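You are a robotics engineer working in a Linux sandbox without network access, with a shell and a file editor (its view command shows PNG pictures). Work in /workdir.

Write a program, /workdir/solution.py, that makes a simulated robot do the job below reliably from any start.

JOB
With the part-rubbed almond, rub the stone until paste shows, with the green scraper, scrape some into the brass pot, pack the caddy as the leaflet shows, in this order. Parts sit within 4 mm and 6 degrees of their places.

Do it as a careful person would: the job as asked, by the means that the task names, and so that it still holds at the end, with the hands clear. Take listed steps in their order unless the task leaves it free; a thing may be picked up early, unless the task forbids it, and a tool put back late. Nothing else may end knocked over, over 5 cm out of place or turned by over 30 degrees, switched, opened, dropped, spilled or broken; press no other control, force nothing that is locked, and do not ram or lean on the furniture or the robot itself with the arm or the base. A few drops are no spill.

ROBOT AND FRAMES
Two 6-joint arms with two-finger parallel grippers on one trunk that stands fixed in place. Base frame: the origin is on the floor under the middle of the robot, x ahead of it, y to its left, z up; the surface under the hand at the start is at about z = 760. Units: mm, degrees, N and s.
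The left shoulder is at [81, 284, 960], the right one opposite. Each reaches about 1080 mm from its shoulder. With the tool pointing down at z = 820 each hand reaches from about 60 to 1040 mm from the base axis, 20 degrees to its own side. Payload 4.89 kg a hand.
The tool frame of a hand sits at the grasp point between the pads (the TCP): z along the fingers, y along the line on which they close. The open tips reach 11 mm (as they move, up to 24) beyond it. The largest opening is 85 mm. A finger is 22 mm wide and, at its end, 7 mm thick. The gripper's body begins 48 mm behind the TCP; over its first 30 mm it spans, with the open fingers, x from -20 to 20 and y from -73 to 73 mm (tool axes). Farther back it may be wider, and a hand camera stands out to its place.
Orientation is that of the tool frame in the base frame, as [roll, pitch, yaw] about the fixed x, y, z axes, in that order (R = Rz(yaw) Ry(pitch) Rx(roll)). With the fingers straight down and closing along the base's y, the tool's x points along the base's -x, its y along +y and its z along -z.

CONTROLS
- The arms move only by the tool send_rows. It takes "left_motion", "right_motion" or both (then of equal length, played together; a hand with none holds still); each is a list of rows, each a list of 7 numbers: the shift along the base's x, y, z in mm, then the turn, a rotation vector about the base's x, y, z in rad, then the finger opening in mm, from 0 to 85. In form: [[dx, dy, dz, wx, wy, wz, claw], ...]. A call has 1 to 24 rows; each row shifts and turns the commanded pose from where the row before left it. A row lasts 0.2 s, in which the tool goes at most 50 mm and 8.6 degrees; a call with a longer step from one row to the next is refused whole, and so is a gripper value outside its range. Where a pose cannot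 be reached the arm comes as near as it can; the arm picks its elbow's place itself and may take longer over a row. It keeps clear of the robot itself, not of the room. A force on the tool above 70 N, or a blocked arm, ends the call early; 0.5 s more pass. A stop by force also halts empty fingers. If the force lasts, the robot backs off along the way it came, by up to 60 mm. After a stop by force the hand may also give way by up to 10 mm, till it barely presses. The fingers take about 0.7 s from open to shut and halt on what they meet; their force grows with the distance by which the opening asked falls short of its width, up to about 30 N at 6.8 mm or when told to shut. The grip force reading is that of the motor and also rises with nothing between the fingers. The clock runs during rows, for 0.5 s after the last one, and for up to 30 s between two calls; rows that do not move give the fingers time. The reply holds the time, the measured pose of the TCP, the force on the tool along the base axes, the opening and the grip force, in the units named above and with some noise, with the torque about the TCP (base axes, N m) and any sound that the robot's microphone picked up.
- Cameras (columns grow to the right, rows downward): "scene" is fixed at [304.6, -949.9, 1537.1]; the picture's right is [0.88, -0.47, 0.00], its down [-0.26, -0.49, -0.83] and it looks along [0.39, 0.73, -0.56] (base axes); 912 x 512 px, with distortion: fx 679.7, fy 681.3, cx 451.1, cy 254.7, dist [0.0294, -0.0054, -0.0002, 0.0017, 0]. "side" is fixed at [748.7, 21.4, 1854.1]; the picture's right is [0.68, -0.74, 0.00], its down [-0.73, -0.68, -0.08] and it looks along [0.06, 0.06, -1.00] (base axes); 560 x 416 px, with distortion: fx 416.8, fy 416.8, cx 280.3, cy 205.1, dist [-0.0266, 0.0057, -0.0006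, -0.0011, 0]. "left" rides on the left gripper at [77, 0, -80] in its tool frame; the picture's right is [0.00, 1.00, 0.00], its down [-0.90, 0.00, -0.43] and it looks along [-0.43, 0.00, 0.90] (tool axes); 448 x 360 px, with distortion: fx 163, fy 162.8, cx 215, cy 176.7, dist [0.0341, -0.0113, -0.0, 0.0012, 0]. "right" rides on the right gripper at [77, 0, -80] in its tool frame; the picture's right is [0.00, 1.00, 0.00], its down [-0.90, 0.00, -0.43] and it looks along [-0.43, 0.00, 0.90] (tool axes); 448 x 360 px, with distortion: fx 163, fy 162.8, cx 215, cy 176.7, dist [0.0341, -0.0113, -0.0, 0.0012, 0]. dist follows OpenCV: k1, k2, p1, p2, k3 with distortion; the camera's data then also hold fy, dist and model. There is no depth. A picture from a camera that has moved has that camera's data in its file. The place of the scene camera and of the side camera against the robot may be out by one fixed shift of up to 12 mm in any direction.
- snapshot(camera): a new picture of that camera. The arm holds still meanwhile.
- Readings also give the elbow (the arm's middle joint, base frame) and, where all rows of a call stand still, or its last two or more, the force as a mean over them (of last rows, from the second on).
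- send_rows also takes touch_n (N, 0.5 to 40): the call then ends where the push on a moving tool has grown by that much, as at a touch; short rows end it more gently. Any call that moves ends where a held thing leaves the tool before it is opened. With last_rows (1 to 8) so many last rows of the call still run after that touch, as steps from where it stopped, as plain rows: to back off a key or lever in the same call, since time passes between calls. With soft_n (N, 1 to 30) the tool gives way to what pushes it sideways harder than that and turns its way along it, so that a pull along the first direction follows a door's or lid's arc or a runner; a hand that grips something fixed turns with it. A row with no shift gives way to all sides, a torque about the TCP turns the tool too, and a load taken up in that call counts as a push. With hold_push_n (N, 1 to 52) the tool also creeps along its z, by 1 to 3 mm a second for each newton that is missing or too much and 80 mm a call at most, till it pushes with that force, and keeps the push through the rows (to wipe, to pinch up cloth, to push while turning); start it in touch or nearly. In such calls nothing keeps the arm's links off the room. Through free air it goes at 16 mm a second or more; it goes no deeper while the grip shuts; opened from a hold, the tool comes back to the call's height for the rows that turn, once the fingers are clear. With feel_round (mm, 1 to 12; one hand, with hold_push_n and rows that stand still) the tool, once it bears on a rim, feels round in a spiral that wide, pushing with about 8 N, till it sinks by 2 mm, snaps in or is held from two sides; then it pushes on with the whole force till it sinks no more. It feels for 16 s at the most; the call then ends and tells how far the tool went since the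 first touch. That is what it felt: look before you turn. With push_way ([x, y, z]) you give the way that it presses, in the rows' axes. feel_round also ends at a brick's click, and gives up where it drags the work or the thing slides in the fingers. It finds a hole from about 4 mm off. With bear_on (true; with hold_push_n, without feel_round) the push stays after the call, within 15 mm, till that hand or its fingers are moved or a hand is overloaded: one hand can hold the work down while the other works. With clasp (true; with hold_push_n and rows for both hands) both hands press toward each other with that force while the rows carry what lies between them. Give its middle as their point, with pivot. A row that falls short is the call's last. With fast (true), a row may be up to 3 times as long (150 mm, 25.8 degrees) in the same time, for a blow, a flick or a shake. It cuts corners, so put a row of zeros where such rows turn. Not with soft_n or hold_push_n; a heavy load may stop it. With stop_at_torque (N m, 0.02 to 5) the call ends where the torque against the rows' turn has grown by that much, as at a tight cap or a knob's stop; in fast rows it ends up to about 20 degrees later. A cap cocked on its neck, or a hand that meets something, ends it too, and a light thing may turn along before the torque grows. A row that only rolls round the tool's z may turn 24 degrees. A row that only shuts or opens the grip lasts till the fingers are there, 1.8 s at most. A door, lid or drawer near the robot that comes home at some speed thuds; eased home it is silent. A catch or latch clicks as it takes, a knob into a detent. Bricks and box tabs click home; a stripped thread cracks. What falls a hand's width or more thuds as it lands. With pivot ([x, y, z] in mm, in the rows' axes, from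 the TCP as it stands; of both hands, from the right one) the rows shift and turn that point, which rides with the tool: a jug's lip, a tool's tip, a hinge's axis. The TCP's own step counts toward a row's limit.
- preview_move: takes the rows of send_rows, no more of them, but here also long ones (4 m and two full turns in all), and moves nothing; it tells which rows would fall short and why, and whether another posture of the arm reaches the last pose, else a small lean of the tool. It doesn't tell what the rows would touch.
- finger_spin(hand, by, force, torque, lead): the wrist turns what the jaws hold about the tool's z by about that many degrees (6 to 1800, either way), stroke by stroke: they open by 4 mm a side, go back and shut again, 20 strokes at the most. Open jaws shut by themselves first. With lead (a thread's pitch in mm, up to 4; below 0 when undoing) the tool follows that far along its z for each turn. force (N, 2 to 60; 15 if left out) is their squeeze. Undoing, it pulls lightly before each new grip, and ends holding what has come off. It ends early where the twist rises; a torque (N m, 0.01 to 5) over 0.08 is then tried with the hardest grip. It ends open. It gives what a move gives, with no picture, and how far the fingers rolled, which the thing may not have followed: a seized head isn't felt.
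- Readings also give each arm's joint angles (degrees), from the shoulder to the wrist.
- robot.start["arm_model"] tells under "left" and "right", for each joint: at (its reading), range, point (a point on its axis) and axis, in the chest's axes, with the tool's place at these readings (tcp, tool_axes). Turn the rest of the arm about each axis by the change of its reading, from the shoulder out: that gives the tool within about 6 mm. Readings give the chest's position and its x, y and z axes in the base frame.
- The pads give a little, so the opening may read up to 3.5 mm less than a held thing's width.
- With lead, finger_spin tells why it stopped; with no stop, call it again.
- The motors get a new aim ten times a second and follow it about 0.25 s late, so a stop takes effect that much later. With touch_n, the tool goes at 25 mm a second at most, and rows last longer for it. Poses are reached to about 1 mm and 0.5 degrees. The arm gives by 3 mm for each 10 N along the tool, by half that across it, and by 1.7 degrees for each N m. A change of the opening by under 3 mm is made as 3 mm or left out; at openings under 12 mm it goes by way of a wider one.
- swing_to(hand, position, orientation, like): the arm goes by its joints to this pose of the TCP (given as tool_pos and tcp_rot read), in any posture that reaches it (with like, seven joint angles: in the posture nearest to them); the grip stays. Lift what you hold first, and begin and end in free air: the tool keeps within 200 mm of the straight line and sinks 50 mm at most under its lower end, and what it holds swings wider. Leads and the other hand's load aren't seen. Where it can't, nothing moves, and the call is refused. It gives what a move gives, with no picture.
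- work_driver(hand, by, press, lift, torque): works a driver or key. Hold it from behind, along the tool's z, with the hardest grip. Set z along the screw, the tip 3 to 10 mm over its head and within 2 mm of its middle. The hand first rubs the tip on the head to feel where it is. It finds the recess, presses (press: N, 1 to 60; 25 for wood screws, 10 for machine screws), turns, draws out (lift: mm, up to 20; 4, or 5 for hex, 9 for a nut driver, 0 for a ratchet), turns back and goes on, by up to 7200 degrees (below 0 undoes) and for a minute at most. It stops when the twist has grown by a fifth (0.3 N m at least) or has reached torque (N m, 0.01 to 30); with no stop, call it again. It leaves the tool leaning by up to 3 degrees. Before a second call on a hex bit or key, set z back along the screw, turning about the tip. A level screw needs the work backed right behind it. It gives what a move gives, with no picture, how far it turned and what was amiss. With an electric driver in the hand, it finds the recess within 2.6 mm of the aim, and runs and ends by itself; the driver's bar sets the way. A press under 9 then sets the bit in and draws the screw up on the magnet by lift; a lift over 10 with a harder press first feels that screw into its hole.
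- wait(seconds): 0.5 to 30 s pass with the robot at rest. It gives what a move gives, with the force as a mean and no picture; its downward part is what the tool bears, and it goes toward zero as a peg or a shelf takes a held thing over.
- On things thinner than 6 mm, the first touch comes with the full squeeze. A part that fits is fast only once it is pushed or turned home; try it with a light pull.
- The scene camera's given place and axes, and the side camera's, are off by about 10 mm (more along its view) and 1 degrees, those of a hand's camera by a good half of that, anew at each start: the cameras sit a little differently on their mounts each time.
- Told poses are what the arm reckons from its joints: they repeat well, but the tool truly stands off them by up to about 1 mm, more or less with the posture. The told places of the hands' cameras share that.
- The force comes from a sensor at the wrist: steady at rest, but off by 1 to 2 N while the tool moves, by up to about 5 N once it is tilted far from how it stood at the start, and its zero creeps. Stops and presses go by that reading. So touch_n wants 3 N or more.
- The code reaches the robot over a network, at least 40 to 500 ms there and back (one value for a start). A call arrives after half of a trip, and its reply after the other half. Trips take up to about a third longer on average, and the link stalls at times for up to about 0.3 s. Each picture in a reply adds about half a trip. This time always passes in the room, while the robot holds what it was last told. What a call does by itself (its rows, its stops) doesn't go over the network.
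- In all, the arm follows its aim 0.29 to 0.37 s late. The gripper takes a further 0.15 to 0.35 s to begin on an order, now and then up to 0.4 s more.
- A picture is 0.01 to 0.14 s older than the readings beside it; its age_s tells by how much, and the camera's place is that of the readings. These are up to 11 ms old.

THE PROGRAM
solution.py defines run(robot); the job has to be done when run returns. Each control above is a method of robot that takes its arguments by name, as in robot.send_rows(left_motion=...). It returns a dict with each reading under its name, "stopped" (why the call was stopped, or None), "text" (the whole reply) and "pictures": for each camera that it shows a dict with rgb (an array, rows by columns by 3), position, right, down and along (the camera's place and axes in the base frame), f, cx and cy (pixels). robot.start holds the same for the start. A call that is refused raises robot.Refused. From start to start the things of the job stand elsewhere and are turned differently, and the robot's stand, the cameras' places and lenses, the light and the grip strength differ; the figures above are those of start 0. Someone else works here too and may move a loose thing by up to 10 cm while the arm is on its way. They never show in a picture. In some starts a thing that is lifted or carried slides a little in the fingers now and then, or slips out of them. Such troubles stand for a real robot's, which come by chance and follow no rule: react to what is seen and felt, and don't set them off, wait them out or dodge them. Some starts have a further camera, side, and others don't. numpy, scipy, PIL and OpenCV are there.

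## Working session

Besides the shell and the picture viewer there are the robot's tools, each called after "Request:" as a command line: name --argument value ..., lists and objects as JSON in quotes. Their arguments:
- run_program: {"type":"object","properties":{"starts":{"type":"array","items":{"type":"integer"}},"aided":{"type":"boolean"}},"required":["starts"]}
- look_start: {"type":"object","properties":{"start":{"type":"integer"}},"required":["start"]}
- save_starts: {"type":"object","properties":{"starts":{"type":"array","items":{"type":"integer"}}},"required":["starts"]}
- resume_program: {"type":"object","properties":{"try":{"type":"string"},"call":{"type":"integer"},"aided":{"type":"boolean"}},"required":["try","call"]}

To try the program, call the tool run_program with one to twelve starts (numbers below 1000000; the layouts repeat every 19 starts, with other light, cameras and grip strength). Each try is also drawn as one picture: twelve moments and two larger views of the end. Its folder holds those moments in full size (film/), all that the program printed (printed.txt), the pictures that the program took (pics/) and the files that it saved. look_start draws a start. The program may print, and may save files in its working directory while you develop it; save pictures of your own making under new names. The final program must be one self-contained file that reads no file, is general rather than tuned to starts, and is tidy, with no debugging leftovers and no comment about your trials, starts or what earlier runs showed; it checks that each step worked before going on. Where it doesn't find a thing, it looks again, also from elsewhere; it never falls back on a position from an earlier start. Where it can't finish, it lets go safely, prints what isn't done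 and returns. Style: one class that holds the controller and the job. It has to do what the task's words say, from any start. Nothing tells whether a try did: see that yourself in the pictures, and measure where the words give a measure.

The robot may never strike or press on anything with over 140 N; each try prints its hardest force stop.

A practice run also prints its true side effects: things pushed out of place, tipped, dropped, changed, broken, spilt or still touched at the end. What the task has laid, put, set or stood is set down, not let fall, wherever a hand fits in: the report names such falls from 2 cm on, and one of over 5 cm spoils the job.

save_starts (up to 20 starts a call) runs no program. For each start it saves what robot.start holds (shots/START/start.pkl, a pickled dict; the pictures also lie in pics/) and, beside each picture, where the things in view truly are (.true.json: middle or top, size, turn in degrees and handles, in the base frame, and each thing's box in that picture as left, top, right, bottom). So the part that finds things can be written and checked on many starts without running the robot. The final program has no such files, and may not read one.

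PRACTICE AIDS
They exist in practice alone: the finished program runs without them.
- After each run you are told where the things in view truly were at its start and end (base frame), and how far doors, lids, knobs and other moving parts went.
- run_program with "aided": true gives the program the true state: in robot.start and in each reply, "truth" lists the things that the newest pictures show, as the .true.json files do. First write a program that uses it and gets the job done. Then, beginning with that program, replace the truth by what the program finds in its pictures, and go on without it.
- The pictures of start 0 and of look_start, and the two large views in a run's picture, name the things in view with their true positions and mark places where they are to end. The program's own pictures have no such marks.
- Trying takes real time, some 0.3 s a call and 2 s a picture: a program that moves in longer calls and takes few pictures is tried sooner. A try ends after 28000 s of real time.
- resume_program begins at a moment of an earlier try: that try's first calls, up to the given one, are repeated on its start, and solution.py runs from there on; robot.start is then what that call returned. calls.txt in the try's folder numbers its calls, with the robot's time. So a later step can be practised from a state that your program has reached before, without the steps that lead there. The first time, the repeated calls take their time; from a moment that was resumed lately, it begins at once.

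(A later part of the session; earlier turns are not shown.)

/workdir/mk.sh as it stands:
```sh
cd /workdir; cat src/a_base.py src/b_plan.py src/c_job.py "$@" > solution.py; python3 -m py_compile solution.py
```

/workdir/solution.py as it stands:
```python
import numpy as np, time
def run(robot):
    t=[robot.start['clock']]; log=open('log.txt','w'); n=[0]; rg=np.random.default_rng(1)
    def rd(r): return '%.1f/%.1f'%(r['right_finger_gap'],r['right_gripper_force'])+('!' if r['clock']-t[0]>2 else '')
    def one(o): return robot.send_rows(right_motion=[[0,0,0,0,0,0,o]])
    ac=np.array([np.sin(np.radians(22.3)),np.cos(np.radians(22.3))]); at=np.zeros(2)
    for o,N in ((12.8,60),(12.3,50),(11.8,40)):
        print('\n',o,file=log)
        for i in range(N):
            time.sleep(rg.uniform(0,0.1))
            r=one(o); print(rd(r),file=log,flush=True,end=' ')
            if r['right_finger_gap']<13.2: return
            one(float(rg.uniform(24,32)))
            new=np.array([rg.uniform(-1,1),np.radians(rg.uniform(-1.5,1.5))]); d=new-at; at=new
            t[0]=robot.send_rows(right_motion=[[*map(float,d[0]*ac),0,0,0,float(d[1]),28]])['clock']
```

Request:
resume_program --try "runs/079_start3008" --call 327

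```text
start 3008: the program ran to its end; ended at 956 s after 181 calls; force stops 0; side effects: turmeric is still touched; picture: runs/088_start3008/film.png
truly, at the start (base frame, mm): part-rubbed almond middle [886.0, -241.0, 779.0], turned 152.0 degrees; rubbing stone middle [887.0, -227.0, 769.0], turned -86.0 degrees; green scraper middle [631.0, -20.0, 767.0], turned -6.0 degrees; brass pot middle [791.0, -370.0, 773.0], turned -94.0 degrees; teak caddy middle [604.0, -221.0, 769.0], turned -60.0 degrees; face-pack spatula middle [614.0, -547.0, 764.0], turned 13.0 degrees; sandalwood stick middle [644.0, 42.0, 768.0], turned -158.0 degrees; turmeric root middle [692.0, 118.0, 767.0], turned -23.0 degrees; nutmeg middle [660.0, 177.0, 769.0], turned -11.0 degrees; pot lid middle [628.0, -462.0, 773.0], turned -88.0 degrees; almond middle [790.0, 132.0, 764.0], turned 26.0 degrees; almond middle [775.0, -14.0, 764.0], turned -54.0 degrees; almond middle [814.0, 48.0, 768.0], turned 101.0 degrees; wide steel bowl middle [829.0, 43.0, 776.0], turned -94.0 degrees; almond middle [833.0, 59.0, 768.0], turned 76.0 degrees; almond middle [829.0, 29.0, 768.0], turned -74.0 degrees
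truly, at the end (base frame, mm): part-rubbed almond middle [878.0, -261.0, 779.0], turned 156.0 degrees; rubbing stone middle [889.0, -227.0, 769.0], turned -86.0 degrees; green scraper middle [635.0, -20.0, 767.0], turned -6.0 degrees; brass pot middle [670.0, -308.0, 783.0], turned -101.0 degrees; teak caddy middle [604.0, -221.0, 769.0], turned -60.0 degrees; face-pack spatula middle [614.0, -547.0, 764.0], turned 13.0 degrees; sandalwood stick middle [644.0, 42.0, 768.0], turned -158.0 degrees; turmeric root middle [696.0, 117.0, 767.0], turned -24.0 degrees; nutmeg middle [648.0, -240.0, 779.0], turned -61.0 degrees; pot lid middle [669.0, -308.0, 803.0], turned -88.0 degrees; almond middle [790.0, 132.0, 764.0], turned 26.0 degrees; almond middle [814.0, 48.0, 768.0], turned 101.0 degrees; left table drawer middle [664.0, 94.0, 645.0], slid to 0.0 (shut 0.0, open 300.0); almond middle [833.0, 59.0, 768.0], turned 76.0 degrees; almond middle [775.0, -14.0, 764.0], turned -54.0 degrees; wide steel bowl middle [829.0, 43.0, 776.0], turned -94.0 degrees
truly, parts that move: left table drawer slides from 0 (shut) to 300 (open) mm: 0 at the start, 0 to 0 on the way, 0 at the end
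```

```bash
cd /workdir; cat runs/088_start3008/log.txt
```

```text
 12.8
14.1/3.5 14.1/4.0 14.1/4.0 14.1/4.7 14.1/3.5 14.1/3.9 14.1/4.2 14.1/4.4 14.1/4.3 14.1/3.8 14.1/3.9 14.1/3.6 14.1/4.1 14.1/4.2 14.1/4.2 14.1/3.9 14.1/4.4 14.1/3.9 14.1/4.3 14.1/4.2 14.1/4.3 14.1/3.9 14.1/4.3 14.1/3.8 14.1/4.1 14.1/3.9 14.1/4.0 14.1/3.7 14.1/3.8 14.1/3.3 14.1/3.5 14.1/4.7 14.1/4.0 14.1/4.0 14.1/3.9 14.1/4.4 14.1/3.8 14.1/4.2 14.1/4.2 14.1/4.5 14.1/4.3 14.1/3.7 14.1/4.1 14.1/4.1 14.1/3.9 14.1/4.5 14.1/4.0 14.1/4.0 14.1/4.2 14.1/4.3 14.1/3.9 14.1/4.4 14.1/4.1 14.1/3.7 14.1/4.4 14.1/3.9 14.1/3.9 14.1/4.3 14.1/3.3 14.1/3.6 
 12.3
13.1/2.9! 
```

```bash
cd /workdir; sh mk.sh; cmp solution.py tmp/build_079.py; wc -l src/*.py; cat src/c_job.py
```

```text
  570 src/a_base.py
  141 src/b_plan.py
  734 src/c_job.py
   92 src/z_dbg.py
   11 src/z_plan.py
 1548 total
# ------------------------------------------------------------------ the job

class Job:
    """Controller and job. A step that goes wrong raises an error; the hands are cleared and it is tried again."""

    def __init__(self, robot):
        self.robot = robot
        self.readings = robot.start
        self.claw = {hand: 85.0 for hand in SIDE}
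        self.mount = {hand: np.zeros(6) for hand in SIDE}
        self.held = {hand: None for hand in SIDE}       # (name, tool pose in the part's frame)
        self.steadying = None                           # the hand that holds the stone down
        self.waiting = None                             # where the other hand is clear of it
        self.places = {}                                # where each thing was last known to be
        self.homes = {}                                 # where each part last lay free on the table
        self.edge = None                                # of the stone, from its middle
        self.patch = None                               # what was rubbed, from the stone's middle
        self.slides = []                                # the stone's place before each slide
        self.room_made = False
        self.failed_swings = []                         # directions in which scraping broke off
        self.doubted = None                             # the pose that the last look did not bear out
        self.setbacks = 0                               # in the step at hand
        self.view = None                                # the picture in which a thing was last located
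        self.rubs_left = RUBS
        self.packed = []
        self.wide_views = [make_view(picture, np.zeros(6)) for picture in robot.start["pictures"].values()]

    def run(self):
        steps = [("find the caddy", self.survey), ("rub the stone", self.rub),
                 ("scrape paste into the pot", self.fill_pot), ("put the stone back", self.return_stone)]
        steps += [("pack the " + name, lambda name=name: self.pack(name)) for name in PARTS]
        undone, stuck = [], False
        for words, step in steps:
            if stuck or not self.attempt(words, step):
                undone.append(words)
                stuck = stuck or step != self.return_stone
        self.clear_hands()
        print("Not done: " + ", ".join(undone) if undone else "Done.")

    def attempt(self, words, step):
        for self.setbacks in range(10):
            try:
                step()
                return True
            except Exception as trouble:
                print(f"Trying to {words}: {trouble}")
                self.clear_hands()
        return False

    def clear_hands(self):
        """Sets down what is held and takes both hands out of the way."""
        for _ in range(4):
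            try:
                self.release_stone()
                for hand in SIDE:
                    if self.held[hand]:
                        self.set_down(hand)
                    self.park(hand)
                return
            except Exception as trouble:
                print(f"Clearing the hands: {trouble}")

    # -------------------------------------------------------------- moving

    def pose(self, hand):
        return frame(turn("xyz", self.readings[hand + "_tcp_rot"]), self.readings[hand + "_tool_pos"])

    def force(self, hand):
        return np.array(self.readings[hand + "_wrist_force"])

    def grips(self, hand, width):
        """Whether the fingers squeeze something of about this width."""
        return -8 < self.readings[hand + "_finger_gap"] - width < 5 and self.readings[hand + "_gripper_force"] > 1.5

    def send(self, hand, steps, **options):
        """Plays the steps and tells why they were stopped, if they were."""
        for first in range(0, len(steps), 24):
            rows = [[*map(float, np.r_[step, 0, 0, 0][:6]), float(self.claw[hand])] for step in steps[first:first + 24]]
            self.readings = self.robot.send_rows(**{hand + "_motion": rows}, **options)
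            if self.held[hand] and not self.grips(hand, PARTS[self.held[hand][0]].width):
                raise RuntimeError(f"the {self.forget_load(hand)} slipped out of the fingers")
            if self.readings["stopped"]:
                return self.readings["stopped"]
        return None

    def forget_load(self, hand):
        """Notes that the held part now lies under the hand, and tells its name."""
        (name, grip), self.held[hand] = self.held[hand], None
        lying = self.pose(hand) @ np.linalg.inv(grip)
        self.places[name] = level(lying[:2, 3], TABLE_Z, bearing(lying[:, 0]))
        return name

    def move(self, hand, *goals, pace=45):
        for _ in range(4):
            stopped = self.send(hand, path_steps(hand, [self.pose(hand), *goals], pace))
            if not stopped:
                return
            if "left the tool" not in stopped:
                break
        raise RuntimeError(stopped)

    def settle(self, hand, goal):
        """Takes out what is left of the way to a pose."""
        for _ in range(2):
            off = np.linalg.inv(goal) @ self.pose(hand)
            if apart(goal, self.pose(hand)) > 0.5 or Rotation.from_matrix(off[:3, :3]).magnitude() > 0.007:
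                self.move(hand, goal)

    def feel(self, hand, goal, pace=2.0, force=3):
        """Moves slowly toward the goal and tells whether something was touched on the way."""
        return bool(self.send(hand, path_steps(hand, [self.pose(hand), goal], pace), touch_n=force))

    def grip(self, hand, opening):
        self.claw[hand] = opening
        self.send(hand, [np.zeros(6)])

    def lowest(self, hand, pose):
        """Height of the lowest point of the fingers and of what they hold."""
        points = np.array([[-11, 0, 24], [11, 0, 24]], float)
        if self.held[hand]:
            name, grip = self.held[hand]
            points = np.vstack([points, apply(np.linalg.inv(grip), np.vstack(PARTS[name].solids))])
        return apply(pose, points)[:, 2].min()

    def at_height(self, hand, pose, height):
        return raised(pose, height - self.lowest(hand, pose))

    def clear_height(self, hand, *poses):
        """A height that is free along the way through these poses; things are carried no higher than they must be."""
        if not self.held[hand]:
            return TABLE_Z + 70
        way_points = np.linspace(poses[0][:2, 3], poses[-1][:2, 3], 30)
        if "pot" in self.packed and np.linalg.norm(way_points - self.slot("pot")[:2, 3], axis=1).min() < 110:
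            return TABLE_Z + (68 if "lid" in self.packed else 46)
        return TABLE_Z + 42

    def travel(self, hand, goal, opening=None):
        """Goes up, across and down to the goal, after the other hand has made way."""
        if self.steadying is None:
            self.park(OTHER[hand])
        self.cross(hand, goal, opening)

    def cross(self, hand, goal, opening=None, height=None):
        start = self.pose(hand)
        height = height or self.clear_height(hand, start, goal)
        over = [self.at_height(hand, pose, height) for pose in (start, goal) if self.lowest(hand, pose) < height - 2]
        if self.lowest(hand, start) < height - 15:
            self.move(hand, over.pop(0), pace=15)
        if opening is not None and not self.held[hand]:
            self.claw[hand] = opening
        self.move(hand, *over, *over[-1:], goal, pace=PARTS[self.held[hand][0]].pace if self.held[hand] else 45)

    def park(self, hand):
        rest = tool_pose((470, 590 * SIDE[hand], 1000), 0)
        if apart(self.pose(hand), rest) > 30:
            self.cross(hand, rest, 85)

    # -------------------------------------------------------------- looking

    def snap(self, camera):
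        picture = self.robot.snapshot(camera=camera)["pictures"][camera]
        return make_view(picture, self.mount.get(camera, np.zeros(6)))

    def look(self, hand, point, heading, height=175, aside=0.0):
        """A picture of a point on the table from as nearly above it as the arm allows."""
        eye = np.array([point[0], point[1], TABLE_Z + height])
        poses = (tool_pose(eye - short * way(heading + swing), heading + swing, lean, CAMERA + [0, aside, 0])
                 for short, lean in ((18, 0), (60, 0), (100, 12), (140, 25), (220, 25))
                 for swing in (0, 30, -30, 60, -60, 90, -90, 120, -120, 150, -150, 180))
        pose = next((pose for pose in poses if reaches(hand, pose)), None)
        if pose is None:
            raise RuntimeError("a thing lies out of reach")
        self.travel(hand, raised(pose, max(0, self.clear_height(hand, pose) - self.lowest(hand, pose))), 85)
        return self.snap(hand)

    def still_there(self, hand, thing, pose, least, within):
        """A last look from where the hand is, since someone may have moved the thing while it was on its way.
        A thing that was doubted, and then found at the same place again, is not doubted twice."""
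        seen, agrees, _ = fit(self.snap(hand), thing, pose)
        there = (agrees > least and apart(seen, pose) < within
                 or self.doubted is not None and apart(self.doubted, pose) < 2.5)
        self.doubted = None if there else pose
        return there

    def nearer_hand(self, pose):
        busy = [hand for hand in SIDE if self.held[hand]]
        return busy[0] if busy else "left" if pose[1, 3] > 0 else "right"

    def overviews(self):
        """The wide pictures at hand, then new ones from more and more places."""
        yield from list(self.wide_views)
        self.wide_views = []
        for x, y in LOOKOUTS:
            hand = self.nearer_hand(level((x, y), TABLE_Z))
            pose = tool_pose((x, y, TABLE_Z + 320), 0, 20 if x > 700 else 5, CAMERA)
            if reaches(hand, pose):
                self.travel(hand, pose, 85)
                self.wide_views.append(self.snap(hand))
                yield self.wide_views[-1]
        yield self.snap("scene")

    def search(self, name, rough, near):
        """Looks closely where a thing was last seen, then, with empty hands, wherever a wide picture hints at it."""
        def guesses():
            yield from [self.places[name]] if name in self.places else []
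            for view in [] if any(self.held.values()) else self.overviews():
                yield from (guess for guess in rough(view) if guess is not None)

        tried = []
        for guess in guesses():
            distance = min(np.linalg.norm(guess[:2, 3] - shoulder(hand)[:2]) for hand in SIDE)
            if 330 < distance < 1130 and all(apart(guess, other) > 45 for other in tried):
                tried.append(guess)
                found = near(guess)
                if found is not None and apart(found, guess) > 30:
                    found = near(found)
                if found is not None:
                    self.places[name] = found
                    return found
        raise RuntimeError(f"the {name} is not to be seen")

    def survey(self):
        self.locate_caddy()
        for hand in SIDE:
            self.calibrate(hand)

    def locate_caddy(self):
        def near(guess):
            hand = self.nearer_hand(guess)
            view = self.look(hand, guess[:3, 3], wrap(bearing(guess[:, 0]) + 90, 180), 175 if self.held[hand] else 250)
            return find_caddy(view, level(guess[:2, 3], TABLE_Z), 300, 300, self.packed)

        return self.search("caddy", lambda view: [find_caddy(view, WORK_AREA, 360, 680, self.packed)], near)

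    def calibrate(self, hand):
        """Finds how the hand's camera sits on its mount, from the caddy's lettering seen from four sides."""
        caddy = self.places["caddy"]
        across = wrap(bearing(caddy[:, 0]) + 90, 180) - 5 * self.setbacks
        stands = ((across, 0), (across + 90, 60), (across + 25, 0), (across - 90, 60))
        views = [self.look(hand, caddy[:3, 3] - back * way(heading), heading) for heading, back in stands]
        told, mount, shift = [view.told for view in views], np.zeros(6), np.zeros(3)

        def misses(values):
            pose = caddy @ level(values[6:8], 0, values[8])
            return np.concatenate([values[:6] / [5, 5, 8, 0.6, 0.6, 0.6]]
                                  + [label_misses(remount(camera, values[:6]), seen, pose)
                                     for camera, seen in zip(told, labels)])

        for rough in (True, False, False):
            labels = []
            for view in views:
                view.pose, pose = remount(view.told, mount), caddy @ level(shift[:2], 0, shift[2])
                if rough:
                    pose = fit(view, CADDY, pose, spans=(20, 10, 8))[0]
                labels.append(find_labels(view, pose, self.packed, 10 if rough else 5))
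            solved = least_squares(misses, np.r_[mount, shift], loss="soft_l1")
            mount, shift = solved.x[:6], solved.x[6:]
        if sum(len(seen) >= 3 for seen in labels) < 3 or np.percentile(np.abs(solved.fun), 85) > 3:
            raise RuntimeError("the caddy's lettering does not agree between the pictures")
        self.mount[hand], self.places["caddy"] = mount, caddy @ level(shift[:2], 0, shift[2])

    def slot(self, name):
        x, y, z = PARTS[name].slot
        return self.places["caddy"] @ level((x, y), z)

    def see_slot(self, hand, name, heading, aside):
        """Brings the caddy's pose up to date from near pictures of a part's place; a jump must be seen twice."""
        for side, within in ((1, 3.5), (-1, 4), (1, 12), (-1, 12)):
            last = self.places["caddy"]
            caddy = refine_caddy(self.look(hand, self.slot(name)[:3, 3], heading, 165, side * aside), last, self.packed)
            if caddy is None or apart(caddy, last) > 12:
                self.locate_caddy()
                continue
            self.places["caddy"] = caddy
            if apart(caddy, last) <= within:
                return
        raise RuntimeError("the caddy cannot be made out")

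    def on_table(self, pose):
        """Whether a part at this pose would lie clear of the caddy and the stone's plate."""
        x, y, _ = np.abs(apply(np.linalg.inv(self.places["caddy"]), pose[:3, 3]))
        return (x > 155 or y > 65) and not ("stone" in self.places and apart(pose, self.places["stone"]) < 90)

    def locate(self, name, planner):
        """The exact pose of a loose part, seen by the hand that `planner` would take it with."""
        part = PARTS[name]

        def near(guess):
            hand, grip = planner(guess) or (self.nearer_hand(guess), tool_pose(np.zeros(3), 0))
            self.view = self.look(hand, guess[:3, 3], heading_and_tilt(hand, guess @ grip)[0], 175,
                                  45 if self.held[hand] else 0)
            found = measure(self.view, part, level(guess[:2, 3], TABLE_Z), 110, TABLE_HUES, part.sure[0])
            if name in self.homes and (found is None or not self.on_table(found)):
< truncated lines 301-461 >
...nd(plan))
            if rubbed and drift < 8:
                self.rubs_left -= rubbed
            elif (idle := idle + 1) == 3:
                raise RuntimeError("the almond does not stay between the fingertips")
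            bout = min(2 * bout, 14) if rubbed == rubs and drift < 3 else (bout + 1) // 2
        self.release_stone()

    def plan_rubbing(self):
        """A plan, or None. Where the stone stands too far off for a good hold, it is first drawn a little nearer."""
        stone = self.locate_stone()
        for swing in (50, -50):
            if self.places["almond"] is None:
                hand = self.nearer_hand(stone)
                view = self.look(hand, stone[:3, 3], outward(hand, stone[:3, 3]) + swing, 150)
                self.places["almond"] = measure(view, ALMOND, stone, 50, STONE_HUES, 0.4)
        almond = self.places["almond"]
        if almond is None:
            return None
        plan = plan_rub(stone, self.edge, almond)
        if plan.worth < (8 if self.patch is None else -2) and len(self.slides) < 3:
            view = self.look(self.nearer_hand(stone), stone[:3, 3] - [120, 0, 0], 0, 280)
            options = [(plan.worth, plan.worth, None)]
            for shift in free_shifts(view, stone):
                worth = plan_rub(moved(stone, shift), self.edge, moved(almond, shift)).worth
                options.append((worth - 0.05 * np.linalg.norm(shift), worth, shift))
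            worth, shift = best(options)
            if worth < 3 and not self.room_made:
                self.make_room()
                return self.plan_rubbing()
            if shift is not None:
                self.slide_stone(shift)
                return self.plan_rubbing()
        return plan if plan.hand else None

    def make_room(self):
        """Slides the caddy a little toward the robot, out of the stone's way."""
        caddy, self.room_made = self.locate_caddy(), True
        hand, spot = self.nearer_hand(caddy), apply(caddy, (4, -6, BOARD_Z - TABLE_Z))
        if room_for_caddy(self.look(hand, spot - [80, 0, 0], 0, 280), caddy, CADDY_SHIFT):
            self.press(hand, tool_pose(spot, 0, 30, FINGERTIP), [CADDY_SHIFT / 12] * 12)
            self.locate_caddy()

    def slide_stone(self, shift):
        """Slides the stone in its plate under the fingertips, which stay clear of the almond."""
        stone, almond, hand = self.places["stone"], self.places["almond"], self.nearer_hand(self.places["stone"])
        near_side = 180 + wrap(bearing(shift), 180)
        spots = [stone[:3, 3] + radius * way(near_side) for radius in (38, 0, -20)]
        spot = max(spots, key=lambda spot: 0 if almond is None else min(np.linalg.norm(spot - almond[:3, 3]), 33))
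        self.slides.append(stone)
        self.press(hand, tool_pose(spot, outward(hand, spot), 30, FINGERTIP), [shift / 18] * 18)
        self.places["stone"] = moved(stone, shift)

    def return_stone(self):
        for _ in range(3):
            if not self.slides or apart(self.locate_stone(), self.slides[0]) < 15:
                return
            self.slide_stone((self.slides[0] - self.places["stone"])[:3, 3])
        raise RuntimeError("the stone does not go along with the fingertips")

    def press(self, hand, pose, steps=()):
        """Presses the fingertips down at this pose and plays the steps; without steps the push stays."""
        self.travel(hand, raised(pose, 12), HOLD_GAP)
        zero = np.clip(self.force(hand)[2], -4, 4)
        if not self.feel(hand, raised(pose, -6), 3) or abs(self.pose(hand)[2, 3] - pose[2, 3]) > 4:
            raise RuntimeError("the fingertips did not come down at the height they should")
        self.send(hand, [np.zeros(3)] * 6 + list(steps), hold_push_n=float(zero + (11 if steps else 15)),
                  push_way=[0, 0, -1], bear_on=not steps)

    def steady(self, hand, work, hold, opening=None):
        """The hand waits beside its work while the other one comes to hold the stone down."""
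        self.waiting = waiting_pose(hand, work, hold)
        self.travel(hand, self.waiting, opening)
        self.steadying = OTHER[hand]
        self.press(self.steadying, hold)

    def release_stone(self):
        holder, self.steadying = self.steadying, None
        if holder:
            self.cross(OTHER[holder], self.waiting, None, STONE_Z + 22)
            self.park(holder)

    def see_almond(self, plan):
        """Where the almond is, seen from just above it."""
        hand, last = plan.hand, self.places["almond"][:3, 3]
        self.cross(hand, raised(nest_pose(last, plan.heading, plan.lean), 35), NEST_GAP + 8, STONE_Z + 10)
        self.view = self.snap(hand)
        almond = measure(self.view, ALMOND, level(last, STONE_Z), 40, STONE_HUES)
        if (almond is None or np.linalg.norm(almond[:3, 3] - last) > 16
                or abs(wrap(bearing(almond[:, 0]) - plan.heading, 180)) > 20):
            raise RuntimeError("the almond does not lie as it was left")
        self.places["almond"] = almond
        return almond[:3, 3]

    def feel_stone(self, hand, nest):
        """The height at which the fingertips touch the stone beside the almond, away from the other hand."""
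        middle = self.places["stone"]
        beside = max((moved(nest, side * 23 * nest[:3, 1]) for side in (-1, 1)),
                     key=lambda pose: (-max(apart(pose, middle), 38), apart(pose, self.pose(OTHER[hand]))))
        self.claw[hand] = NEST_GAP + 4
        self.move(hand, raised(beside, 20), raised(beside, 6), pace=15)
        if not self.feel(hand, raised(beside, -8), 1.5) or abs(self.pose(hand)[2, 3] - nest[2, 3] + 2.5) > 2.5:
            raise RuntimeError("the stone's face is not where it should be")
        face = self.lowest(hand, self.pose(hand))
        self.move(hand, raised(beside, 15))
        return face

    def nest_almond(self, hand, nest, face):
        """Narrows the fingertips over the almond's flanks. They must not stop wider than asked,
        or they go on to squeeze at the first touch and snap off it."""
        self.claw[hand] = NEST_GAP + 8
        self.move(hand, raised(nest, 12), pace=12)
        self.settle(hand, raised(nest, 12))
        free = self.force(hand)
        self.feel(hand, self.at_height(hand, self.pose(hand), face + 4.8), 3)
        for gap in NEST_GAP + np.array([0, 0.3, -0.2, 0.15, 0.45, -0.1, 0.4, -0.3]):
            self.grip(hand, gap)
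            if self.readings[hand + "_finger_gap"] < gap:
                return free
            self.grip(hand, gap + 7)
        self.grip(hand, NEST_GAP)
        return free

    def rub_bout(self, plan, face, rubs, end):
        """Presses the almond on the stone, rubs it on the patch and slides it to the end point.
        Tells in how many of the rubs it was felt to bear the push."""
        hand, start = plan.hand, self.places["almond"][:3, 3]
        nest, ahead, across = nest_pose(start, plan.heading, plan.lean), way(plan.heading), way(plan.heading + 90)
        free = self.nest_almond(hand, nest, face)

        def pressed(point, gain):
            """The pose abreast of a point at the height that gives the rubbing force, the fingertips off the stone."""
            deeper = gain * np.clip(RUB_FORCE - (self.force(hand) - free)[2], -3, 4)
            return self.at_height(hand, moved(nest, across * ((point - start) @ across)),
                                  max(self.lowest(hand, self.pose(hand)) - deeper, face + 1.2))

        for _ in range(4):
            if (self.force(hand) - free)[2] < 1.5:
                self.move(hand, pressed(start, 0.3))
        if self.lowest(hand, self.pose(hand)) > face + 5.3:
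            raise RuntimeError("the fingertips stand on top of the almond")
        self.move(hand, pressed(start, 0.25), pressed(plan.patch, 0.25), pace=5)
        rubbed, creep = 0, 0.25 * plan.lean * ahead     # under leaning fingers the almond creeps on in each rub
        for count in range(rubs):
            along = np.clip((plan.patch - start) @ ahead, -2, 2) * ahead
            steps = np.outer(np.diff(RUB_SWING * np.sin(np.linspace(0, 8 * np.pi, 25))), across) + (along - creep) / 24
            steps[0] += (pressed(plan.patch, 0.2) - self.pose(hand))[:3, 3]
            nest, start = moved(nest, along - creep), start + along
            if not self.send(hand, steps) and np.linalg.norm(self.force(hand) - free) > 1.5:
                rubbed += 1
            if rubbed < count:
                break
        left_at = start + across * (((end if rubbed == rubs else plan.patch) - start) @ across)
        self.move(hand, pressed(left_at, 0.2), pace=5)
        self.places["almond"] = level(left_at, STONE_Z, plan.heading)
        self.grip(hand, NEST_GAP + 8)
        self.move(hand, raised(self.pose(hand), 12))
        return rubbed

    # -------------------------------------------------------------- scraping

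    def fill_pot(self):
        """Scrapes and wipes until a good dab lies in the pot; rubs more where the stone yields too little."""
        if self.rubs_left:
            self.rub()
        self.locate_stone()
        self.locate("pot", lambda pose: plan_grip("pot", pose))
        hand = self.pick("scraper", plan_scraper_grip)
        for _ in range(2):
            self.scrape(hand)
            for wipes_left in (3, 2, 1, 0):
                pot = self.locate("pot", lambda pose: (hand, tool_pose(np.zeros(3), 0)))
                if not wipes_left or not paste_on_blade(self.view, self.held_scraper(hand)):
                    break
                self.wipe_into_pot(hand, pot)
            dab = paste_in_pot(self.view, pot)
            if dab > GOOD_DAB:
                break
        self.set_down(hand)
        if dab < LEAST_DAB:
            self.rubs_left = RUBS // 2
            raise RuntimeError("too little paste has come into the pot")

    def held_scraper(self, hand):
        """The scraper's pose, checked in the hand's last picture."""
        scraper = self.pose(hand) @ np.linalg.inv(self.held[hand][1])
        if not lies_in_hand(self.view, scraper):
            raise RuntimeError("the scraper has tipped in the fingers")
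        return scraper

    def scrape(self, hand):
        """Pushes the blade's edge over the rubbed patch, lane by lane."""
        stone = self.locate_stone()
        self.held_scraper(hand)
        plan = plan_scrape(hand, self.held[hand][1], stone, self.edge, stone[:3, 3] + self.patch, self.places["almond"],
                           [swing for swing in (0, 15, 30, 45) if swing not in self.failed_swings])
        if plan is None:
            self.failed_swings = []
            raise RuntimeError("the blade cannot get at the rubbed patch")
        swing, strokes, hold = plan
        self.failed_swings.append(swing)
        self.steady(hand, strokes[0][0], hold)
        lifted = []
        for first, last in strokes:
            self.move(hand, *lifted, raised(first, 20), raised(first, 12), pace=25)
            if not self.feel(hand, raised(first, -12)):
                raise RuntimeError("the blade did not meet the stone")
            self.send(hand, [[0, 0, -0.6]] + [(last - first)[:3, 3] / 10] * 10 + [np.zeros(3)])
            lifted = [raised(last, 20)]
        self.failed_swings.pop()
        self.release_stone()

    def wipe_into_pot(self, hand, pot):
        """Draws the blade's edge backward over the pot's floor."""
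        heading = outward(hand, pot[:3, 3]) + 15 * SIDE[hand]
        ahead = way(heading)
        start = blade_pose(self.held[hand][1], [*pot[:2, 3], POT_FLOOR_Z] - 5 * ahead, heading, 58)
        self.travel(hand, raised(start, 34))
        if not self.still_there(hand, PARTS["pot"], pot, 0.15, 7):
            return
        if not self.feel(hand, raised(start, -10), 2.5) or abs(self.pose(hand)[2, 3] - start[2, 3]) > 9:
            raise RuntimeError("the blade did not meet the pot's floor")
        up, still = np.array([0, 0, 2.5]), np.zeros(3)
        stroke = [2 * up, -12 * ahead, still, -up, -up, still] + [2.4 * ahead] * 5 + [still]
        self.send(hand, [-0.3 * up, 2.5 * ahead, 2.5 * ahead, still] + stroke * 5 + [2 * up])
        self.move(hand, raised(start, 42), pace=15)

    # -------------------------------------------------------------- packing

    def pack(self, name):
        if self.setbacks:
            self.locate_caddy()
        if name not in self.places or apart(self.places[name], self.slot(name)) > 25 or not self.check(name):
            self.put_in(self.pick(name, lambda pose: plan_grip(name, pose, self.slot(name))), name)
            if not self.check(name):
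                raise RuntimeError(f"the {name} does not sit in its place")
        self.packed.append(name)

    def put_in(self, hand, name):
        """Lowers the held part into its place, feeling round a little where it bears too high."""
        part, grip = PARTS[name], self.held[hand][1]

        def goal():
            return self.slot(name) if part.period else frame(self.homes[name][:3, :3], self.slot(name)[:3, 3])

        for _ in range(3):
            self.see_slot(hand, name, heading_and_tilt(hand, goal() @ grip)[0], 35 if part.radius > 30 else 0)
            if not reaches(hand, goal() @ grip):
                raise RuntimeError("the caddy has gone out of this hand's reach")
            self.travel(hand, raised(goal() @ grip, part.wall + 12))
            if self.still_there(hand, CADDY, self.places["caddy"], 0.08, 10):
                break
        high, place = self.lower(hand, goal(), part.wall + 12), goal()
        if high > 3:
            strict = self.setbacks < 3      # later on, allow for a part that has slid down in the fingers
            for shift in ((2, 0), (-2, 0), (0, 2), (0, -2), *product((2, -2), repeat=2)):
                self.move(hand, raised(self.pose(hand), 3))
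                left = self.lower(hand, place @ level(shift, 0), high + 3)
                if left < high - 2.5 and (left < 2.5 or not strict):
                    break
            else:
                if strict:
                    raise RuntimeError(f"the {name} does not sink into its place")
                self.move(hand, raised(self.pose(hand), 3))
                self.lower(hand, place, high + 3, 1, 7)
        self.let_go(hand)

    def check(self, name):
        """Whether the part sits in its place, as seen from above; in doubt, the caddy is looked for anew."""
        hand = min(SIDE, key=lambda hand: apart(self.pose(hand), self.slot(name)))
        heading = heading_and_tilt(hand, self.pose(hand))[0]
        if sits(self.look(hand, self.slot(name)[:3, 3], heading, 165), name, self.places["caddy"]):
            return True
        caddy = self.locate_caddy()
        view = self.look(hand, self.slot(name)[:3, 3], wrap(bearing(caddy[:, 0]) + 90, 180))
        exact = refine_caddy(view, caddy, self.packed + [name])
        return sits(view, name, caddy if exact is None else exact)


def run(robot):
    Job(robot).run()
```

```bash
cd /workdir; sed -n 298,465p src/c_job.py
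```

```text
            return found

        return self.search(name, lambda view: spot(view, part, WORK_AREA, 340, 660, 2.5), near)

    def scraper_roll(self, pose):
        """How the scraper has rolled in a fall: a quarter turn shows from above, a half turn from aside."""
        offset = blade_offset(self.view, pose)
        if abs(offset) > 4:
            return 90 * np.sign(offset)
        return 180 if blade_offset(self.look(self.nearer_hand(pose), apply(pose, (0, 85, 0)), 0), pose) < -0.5 else 0

    def locate_stone(self):
        """Finds the stone, and the almond if it shows on it."""
        def near(guess):
            hand = self.nearer_hand(guess)
            height, aside = (165, 85) if self.held[hand] else (190, 0)
            self.view = self.look(hand, guess[:3, 3], outward(hand, guess[:3, 3]), height, aside)
            stone = find_stone(self.view, guess, 200, 200)
            if stone is not None:
                stone, self.edge = refine_stone(self.view, stone)
            if stone is not None:
                self.places["almond"] = measure(self.view, ALMOND, stone, 50, STONE_HUES)
            return stone

        return self.search("stone", lambda view: [find_stone(view, WORK_AREA, 400, 660)], near)

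    # -------------------------------------------------------------- taking and setting down

    def pick(self, name, planner):
        """Takes a part from the table and tells which hand has it."""
        for _ in range(4):
            pose = self.locate(name, planner)
            plan = planner(pose)
            roll = self.scraper_roll(pose) if name == "scraper" and name in self.homes and self.setbacks else 0
            if roll and apart(pose, self.homes[name]) < 15:
                self.turn_scraper(pose, roll)
            elif roll or plan is None or pose[2, 3] > TABLE_Z + 1:
                self.retrieve(name, pose, planner)
            else:
                hand, grip = plan
                self.hover(hand, name, pose @ grip, 14)
                if not self.still_there(hand, PARTS[name], pose, 0.4, 3.8):
                    continue
                if self.take(hand, name, pose, grip, 2.5):
                    self.homes[name] = pose
                    return hand
                self.retrieve(name, pose, planner)
        raise RuntimeError(f"the {name} cannot be taken as it lies")

    def retrieve(self, name, pose, planner):
        """Takes a part that lies awkwardly, in any way that works, to where it lies free.
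        It is turned there if only that suits the hand or the planner."""
        part, home = PARTS[name], self.homes.get(name, pose)
        if apart(home, pose) < 10:
            home = roomier(self.view, part, raised(pose, TABLE_Z - pose[2, 3]))
        axes = (home if part.period else pose)[:3, :3]
        homes = sorted((frame(turn("z", yaw) @ axes, home[:3, 3]) for yaw in (0, 180, 25, -25)),
                       key=lambda home: planner(home) is None)
        changes = [level((share * part.radius, 0), 0) if part.period else level((0, 0), 0, 130 * share)
                   for share in (0, -0.45, 0.2, -0.7, 0.5)]
        heights = (pose[2, 3], TABLE_Z) if self.on_table(pose) else (WALL_Z, BOARD_Z, TABLE_Z + 3)
        for change, height in product(changes, heights):
            pose = raised(pose, height - pose[2, 3])
            plans = [(home, *plan) for home in homes if (plan := plan_grip(name, pose, home))]
            home, hand, grip = plans[0] if plans else (None, None, None)
            if hand and reaches(hand, pose @ change @ grip):
                self.hover(hand, name, raised(pose @ change @ grip, WALL_Z + 4 - height), 6 if part.period else 18)
                if self.take(hand, name, pose, change @ grip, part.height - part.tips + 2):
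                    self.homes[name] = home
                    return self.set_down(hand)
        raise RuntimeError(f"the fingers cannot get at the {name}")

    def turn_scraper(self, pose, roll):
        """Passes the scraper from the left hand to the right one, which holds it a quarter turn farther round."""
        meeting, back = level(pose[:2, 3], TABLE_Z + 45, 0 if roll > 0 else 180), level((-36, 0), 0)
        given, taken = (meeting @ rolled(PARTS["scraper"], angle * np.sign(roll)) for angle in (-45, 45))
        giver = plan_grip("scraper", pose @ back, given @ back, ("left",))
        taker = plan_grip("scraper", taken, self.homes["scraper"], ("right",))
        if giver and taker:
            self.hover("left", "scraper", pose @ back @ giver[1], 14)
            if self.take("left", "scraper", pose, back @ giver[1], 2.5):
                self.travel("left", given @ self.held["left"][1])
                self.cross("right", taken @ raised(taker[1], 28), 30)
                self.move("right", taken @ taker[1], pace=4)
                if self.take("right", "scraper", taken, taker[1], 2.5):
                    self.let_go("left")
                    return self.set_down("right")
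        raise RuntimeError("the scraper cannot be turned over")

    def hover(self, hand, name, pose, play):
        """Brings the fingers above a grip, opened by `play` more than the part is wide."""
        part = PARTS[name]
        over = raised(pose, max(part.height, 18) - part.tips + 8)
        self.travel(hand, over, part.width + play)
        self.settle(hand, over)

    def take(self, hand, name, pose, grip, slack):
        """Lowers the open fingers to within `slack` of the grip and shuts them; tells whether they have the part."""
        part, wide = PARTS[name], self.claw[hand]
        if self.feel(hand, pose @ grip, 4):
            if self.pose(hand)[2, 3] > (pose @ grip)[2, 3] + slack:
                return False
            self.move(hand, raised(self.pose(hand), 1))
        for opening in (part.shut, max(part.shut - 1.5, 0)):
            self.grip(hand, opening)
            if self.grips(hand, part.width):
                inside = np.linalg.inv(grip)
                inside[[0, 2], 3] = (np.linalg.inv(self.pose(hand)) @ pose)[[0, 2], 3]
                self.held[hand] = (name, np.linalg.inv(inside))
                return True
            self.grip(hand, wide)
        return False

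    def lower(self, hand, goal, rise, beyond=6, force=3):
        """Lowers the held part from `rise` above the goal until it bears; tells how high above it that is."""
        pose = goal @ self.held[hand][1]
        self.settle(hand, raised(pose, rise))
        self.feel(hand, raised(self.pose(hand), -rise - beyond), force=force)
        return self.pose(hand)[2, 3] - pose[2, 3]

    def let_go(self, hand):
        """Opens the fingers and draws them up along the part's sides."""
        self.grip(hand, PARTS[self.forget_load(hand)].width + 9)
        closing = self.pose(hand)[:3, 1]
        up = [0, 0, 1] - closing[2] * closing
        self.move(hand, moved(self.pose(hand), 30 * up / up[2]), pace=10)

    def set_down(self, hand):
        """Lays the held part back on the table."""
        name, grip = self.held[hand]
        self.travel(hand, raised(self.homes[name] @ grip, 25))
        high = self.lower(hand, self.homes[name], 25, 14)
        if high > 6:    # it may hang askew in the fingers
            self.lower(hand, self.homes[name], high + 2, 0, 8)
        self.let_go(hand)

    # -------------------------------------------------------------- rubbing

    def rub(self):
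        """Rubs the almond to and fro on the steadied stone and leaves it beside the rubbed patch."""
        plan = self.plan_rubbing()
        if self.rubs_left <= RUBS - LEAST_RUBS and (plan is None or self.setbacks > 6):
            self.rubs_left = 0      # the scraper will show whether that was enough
            return
        if plan is None:
            raise RuntimeError("the almond does not lie within reach on the stone")
        hand = plan.hand
        self.steady(hand, nest_pose(plan.patch, plan.heading, plan.lean), plan.hold, NEST_GAP + 8)
        face = self.feel_stone(hand, nest_pose(self.see_almond(plan), plan.heading, plan.lean))
        self.patch = plan.patch - self.places["stone"][:3, 3]
        bout, idle, first = max(4 - abs(plan.lean) // 3, 1), 0, self.view
        while self.rubs_left:
            if stone_creep(first, self.view, self.places["stone"]) > 5:
                raise RuntimeError("the stone creeps away under the fingertips")
            rubs = min(self.rubs_left, bout)
            rubbed = self.rub_bout(plan, face, rubs, plan.aside if rubs == self.rubs_left else plan.patch)
            drift = np.linalg.norm(self.places["almond"][:3, 3] - self.see_almond(plan))
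            if rubbed and drift < 8:
                self.rubs_left -= rubbed
            elif (idle := idle + 1) == 3:
                raise RuntimeError("the almond does not stay between the fingertips")
            bout = min(2 * bout, 14) if rubbed == rubs and drift < 3 else (bout + 1) // 2
        self.release_stone()

    def plan_rubbing(self):
        """A plan, or None. Where the stone stands too far off for a good hold, it is first drawn a little nearer."""
        stone = self.locate_stone()
        for swing in (50, -50):
```

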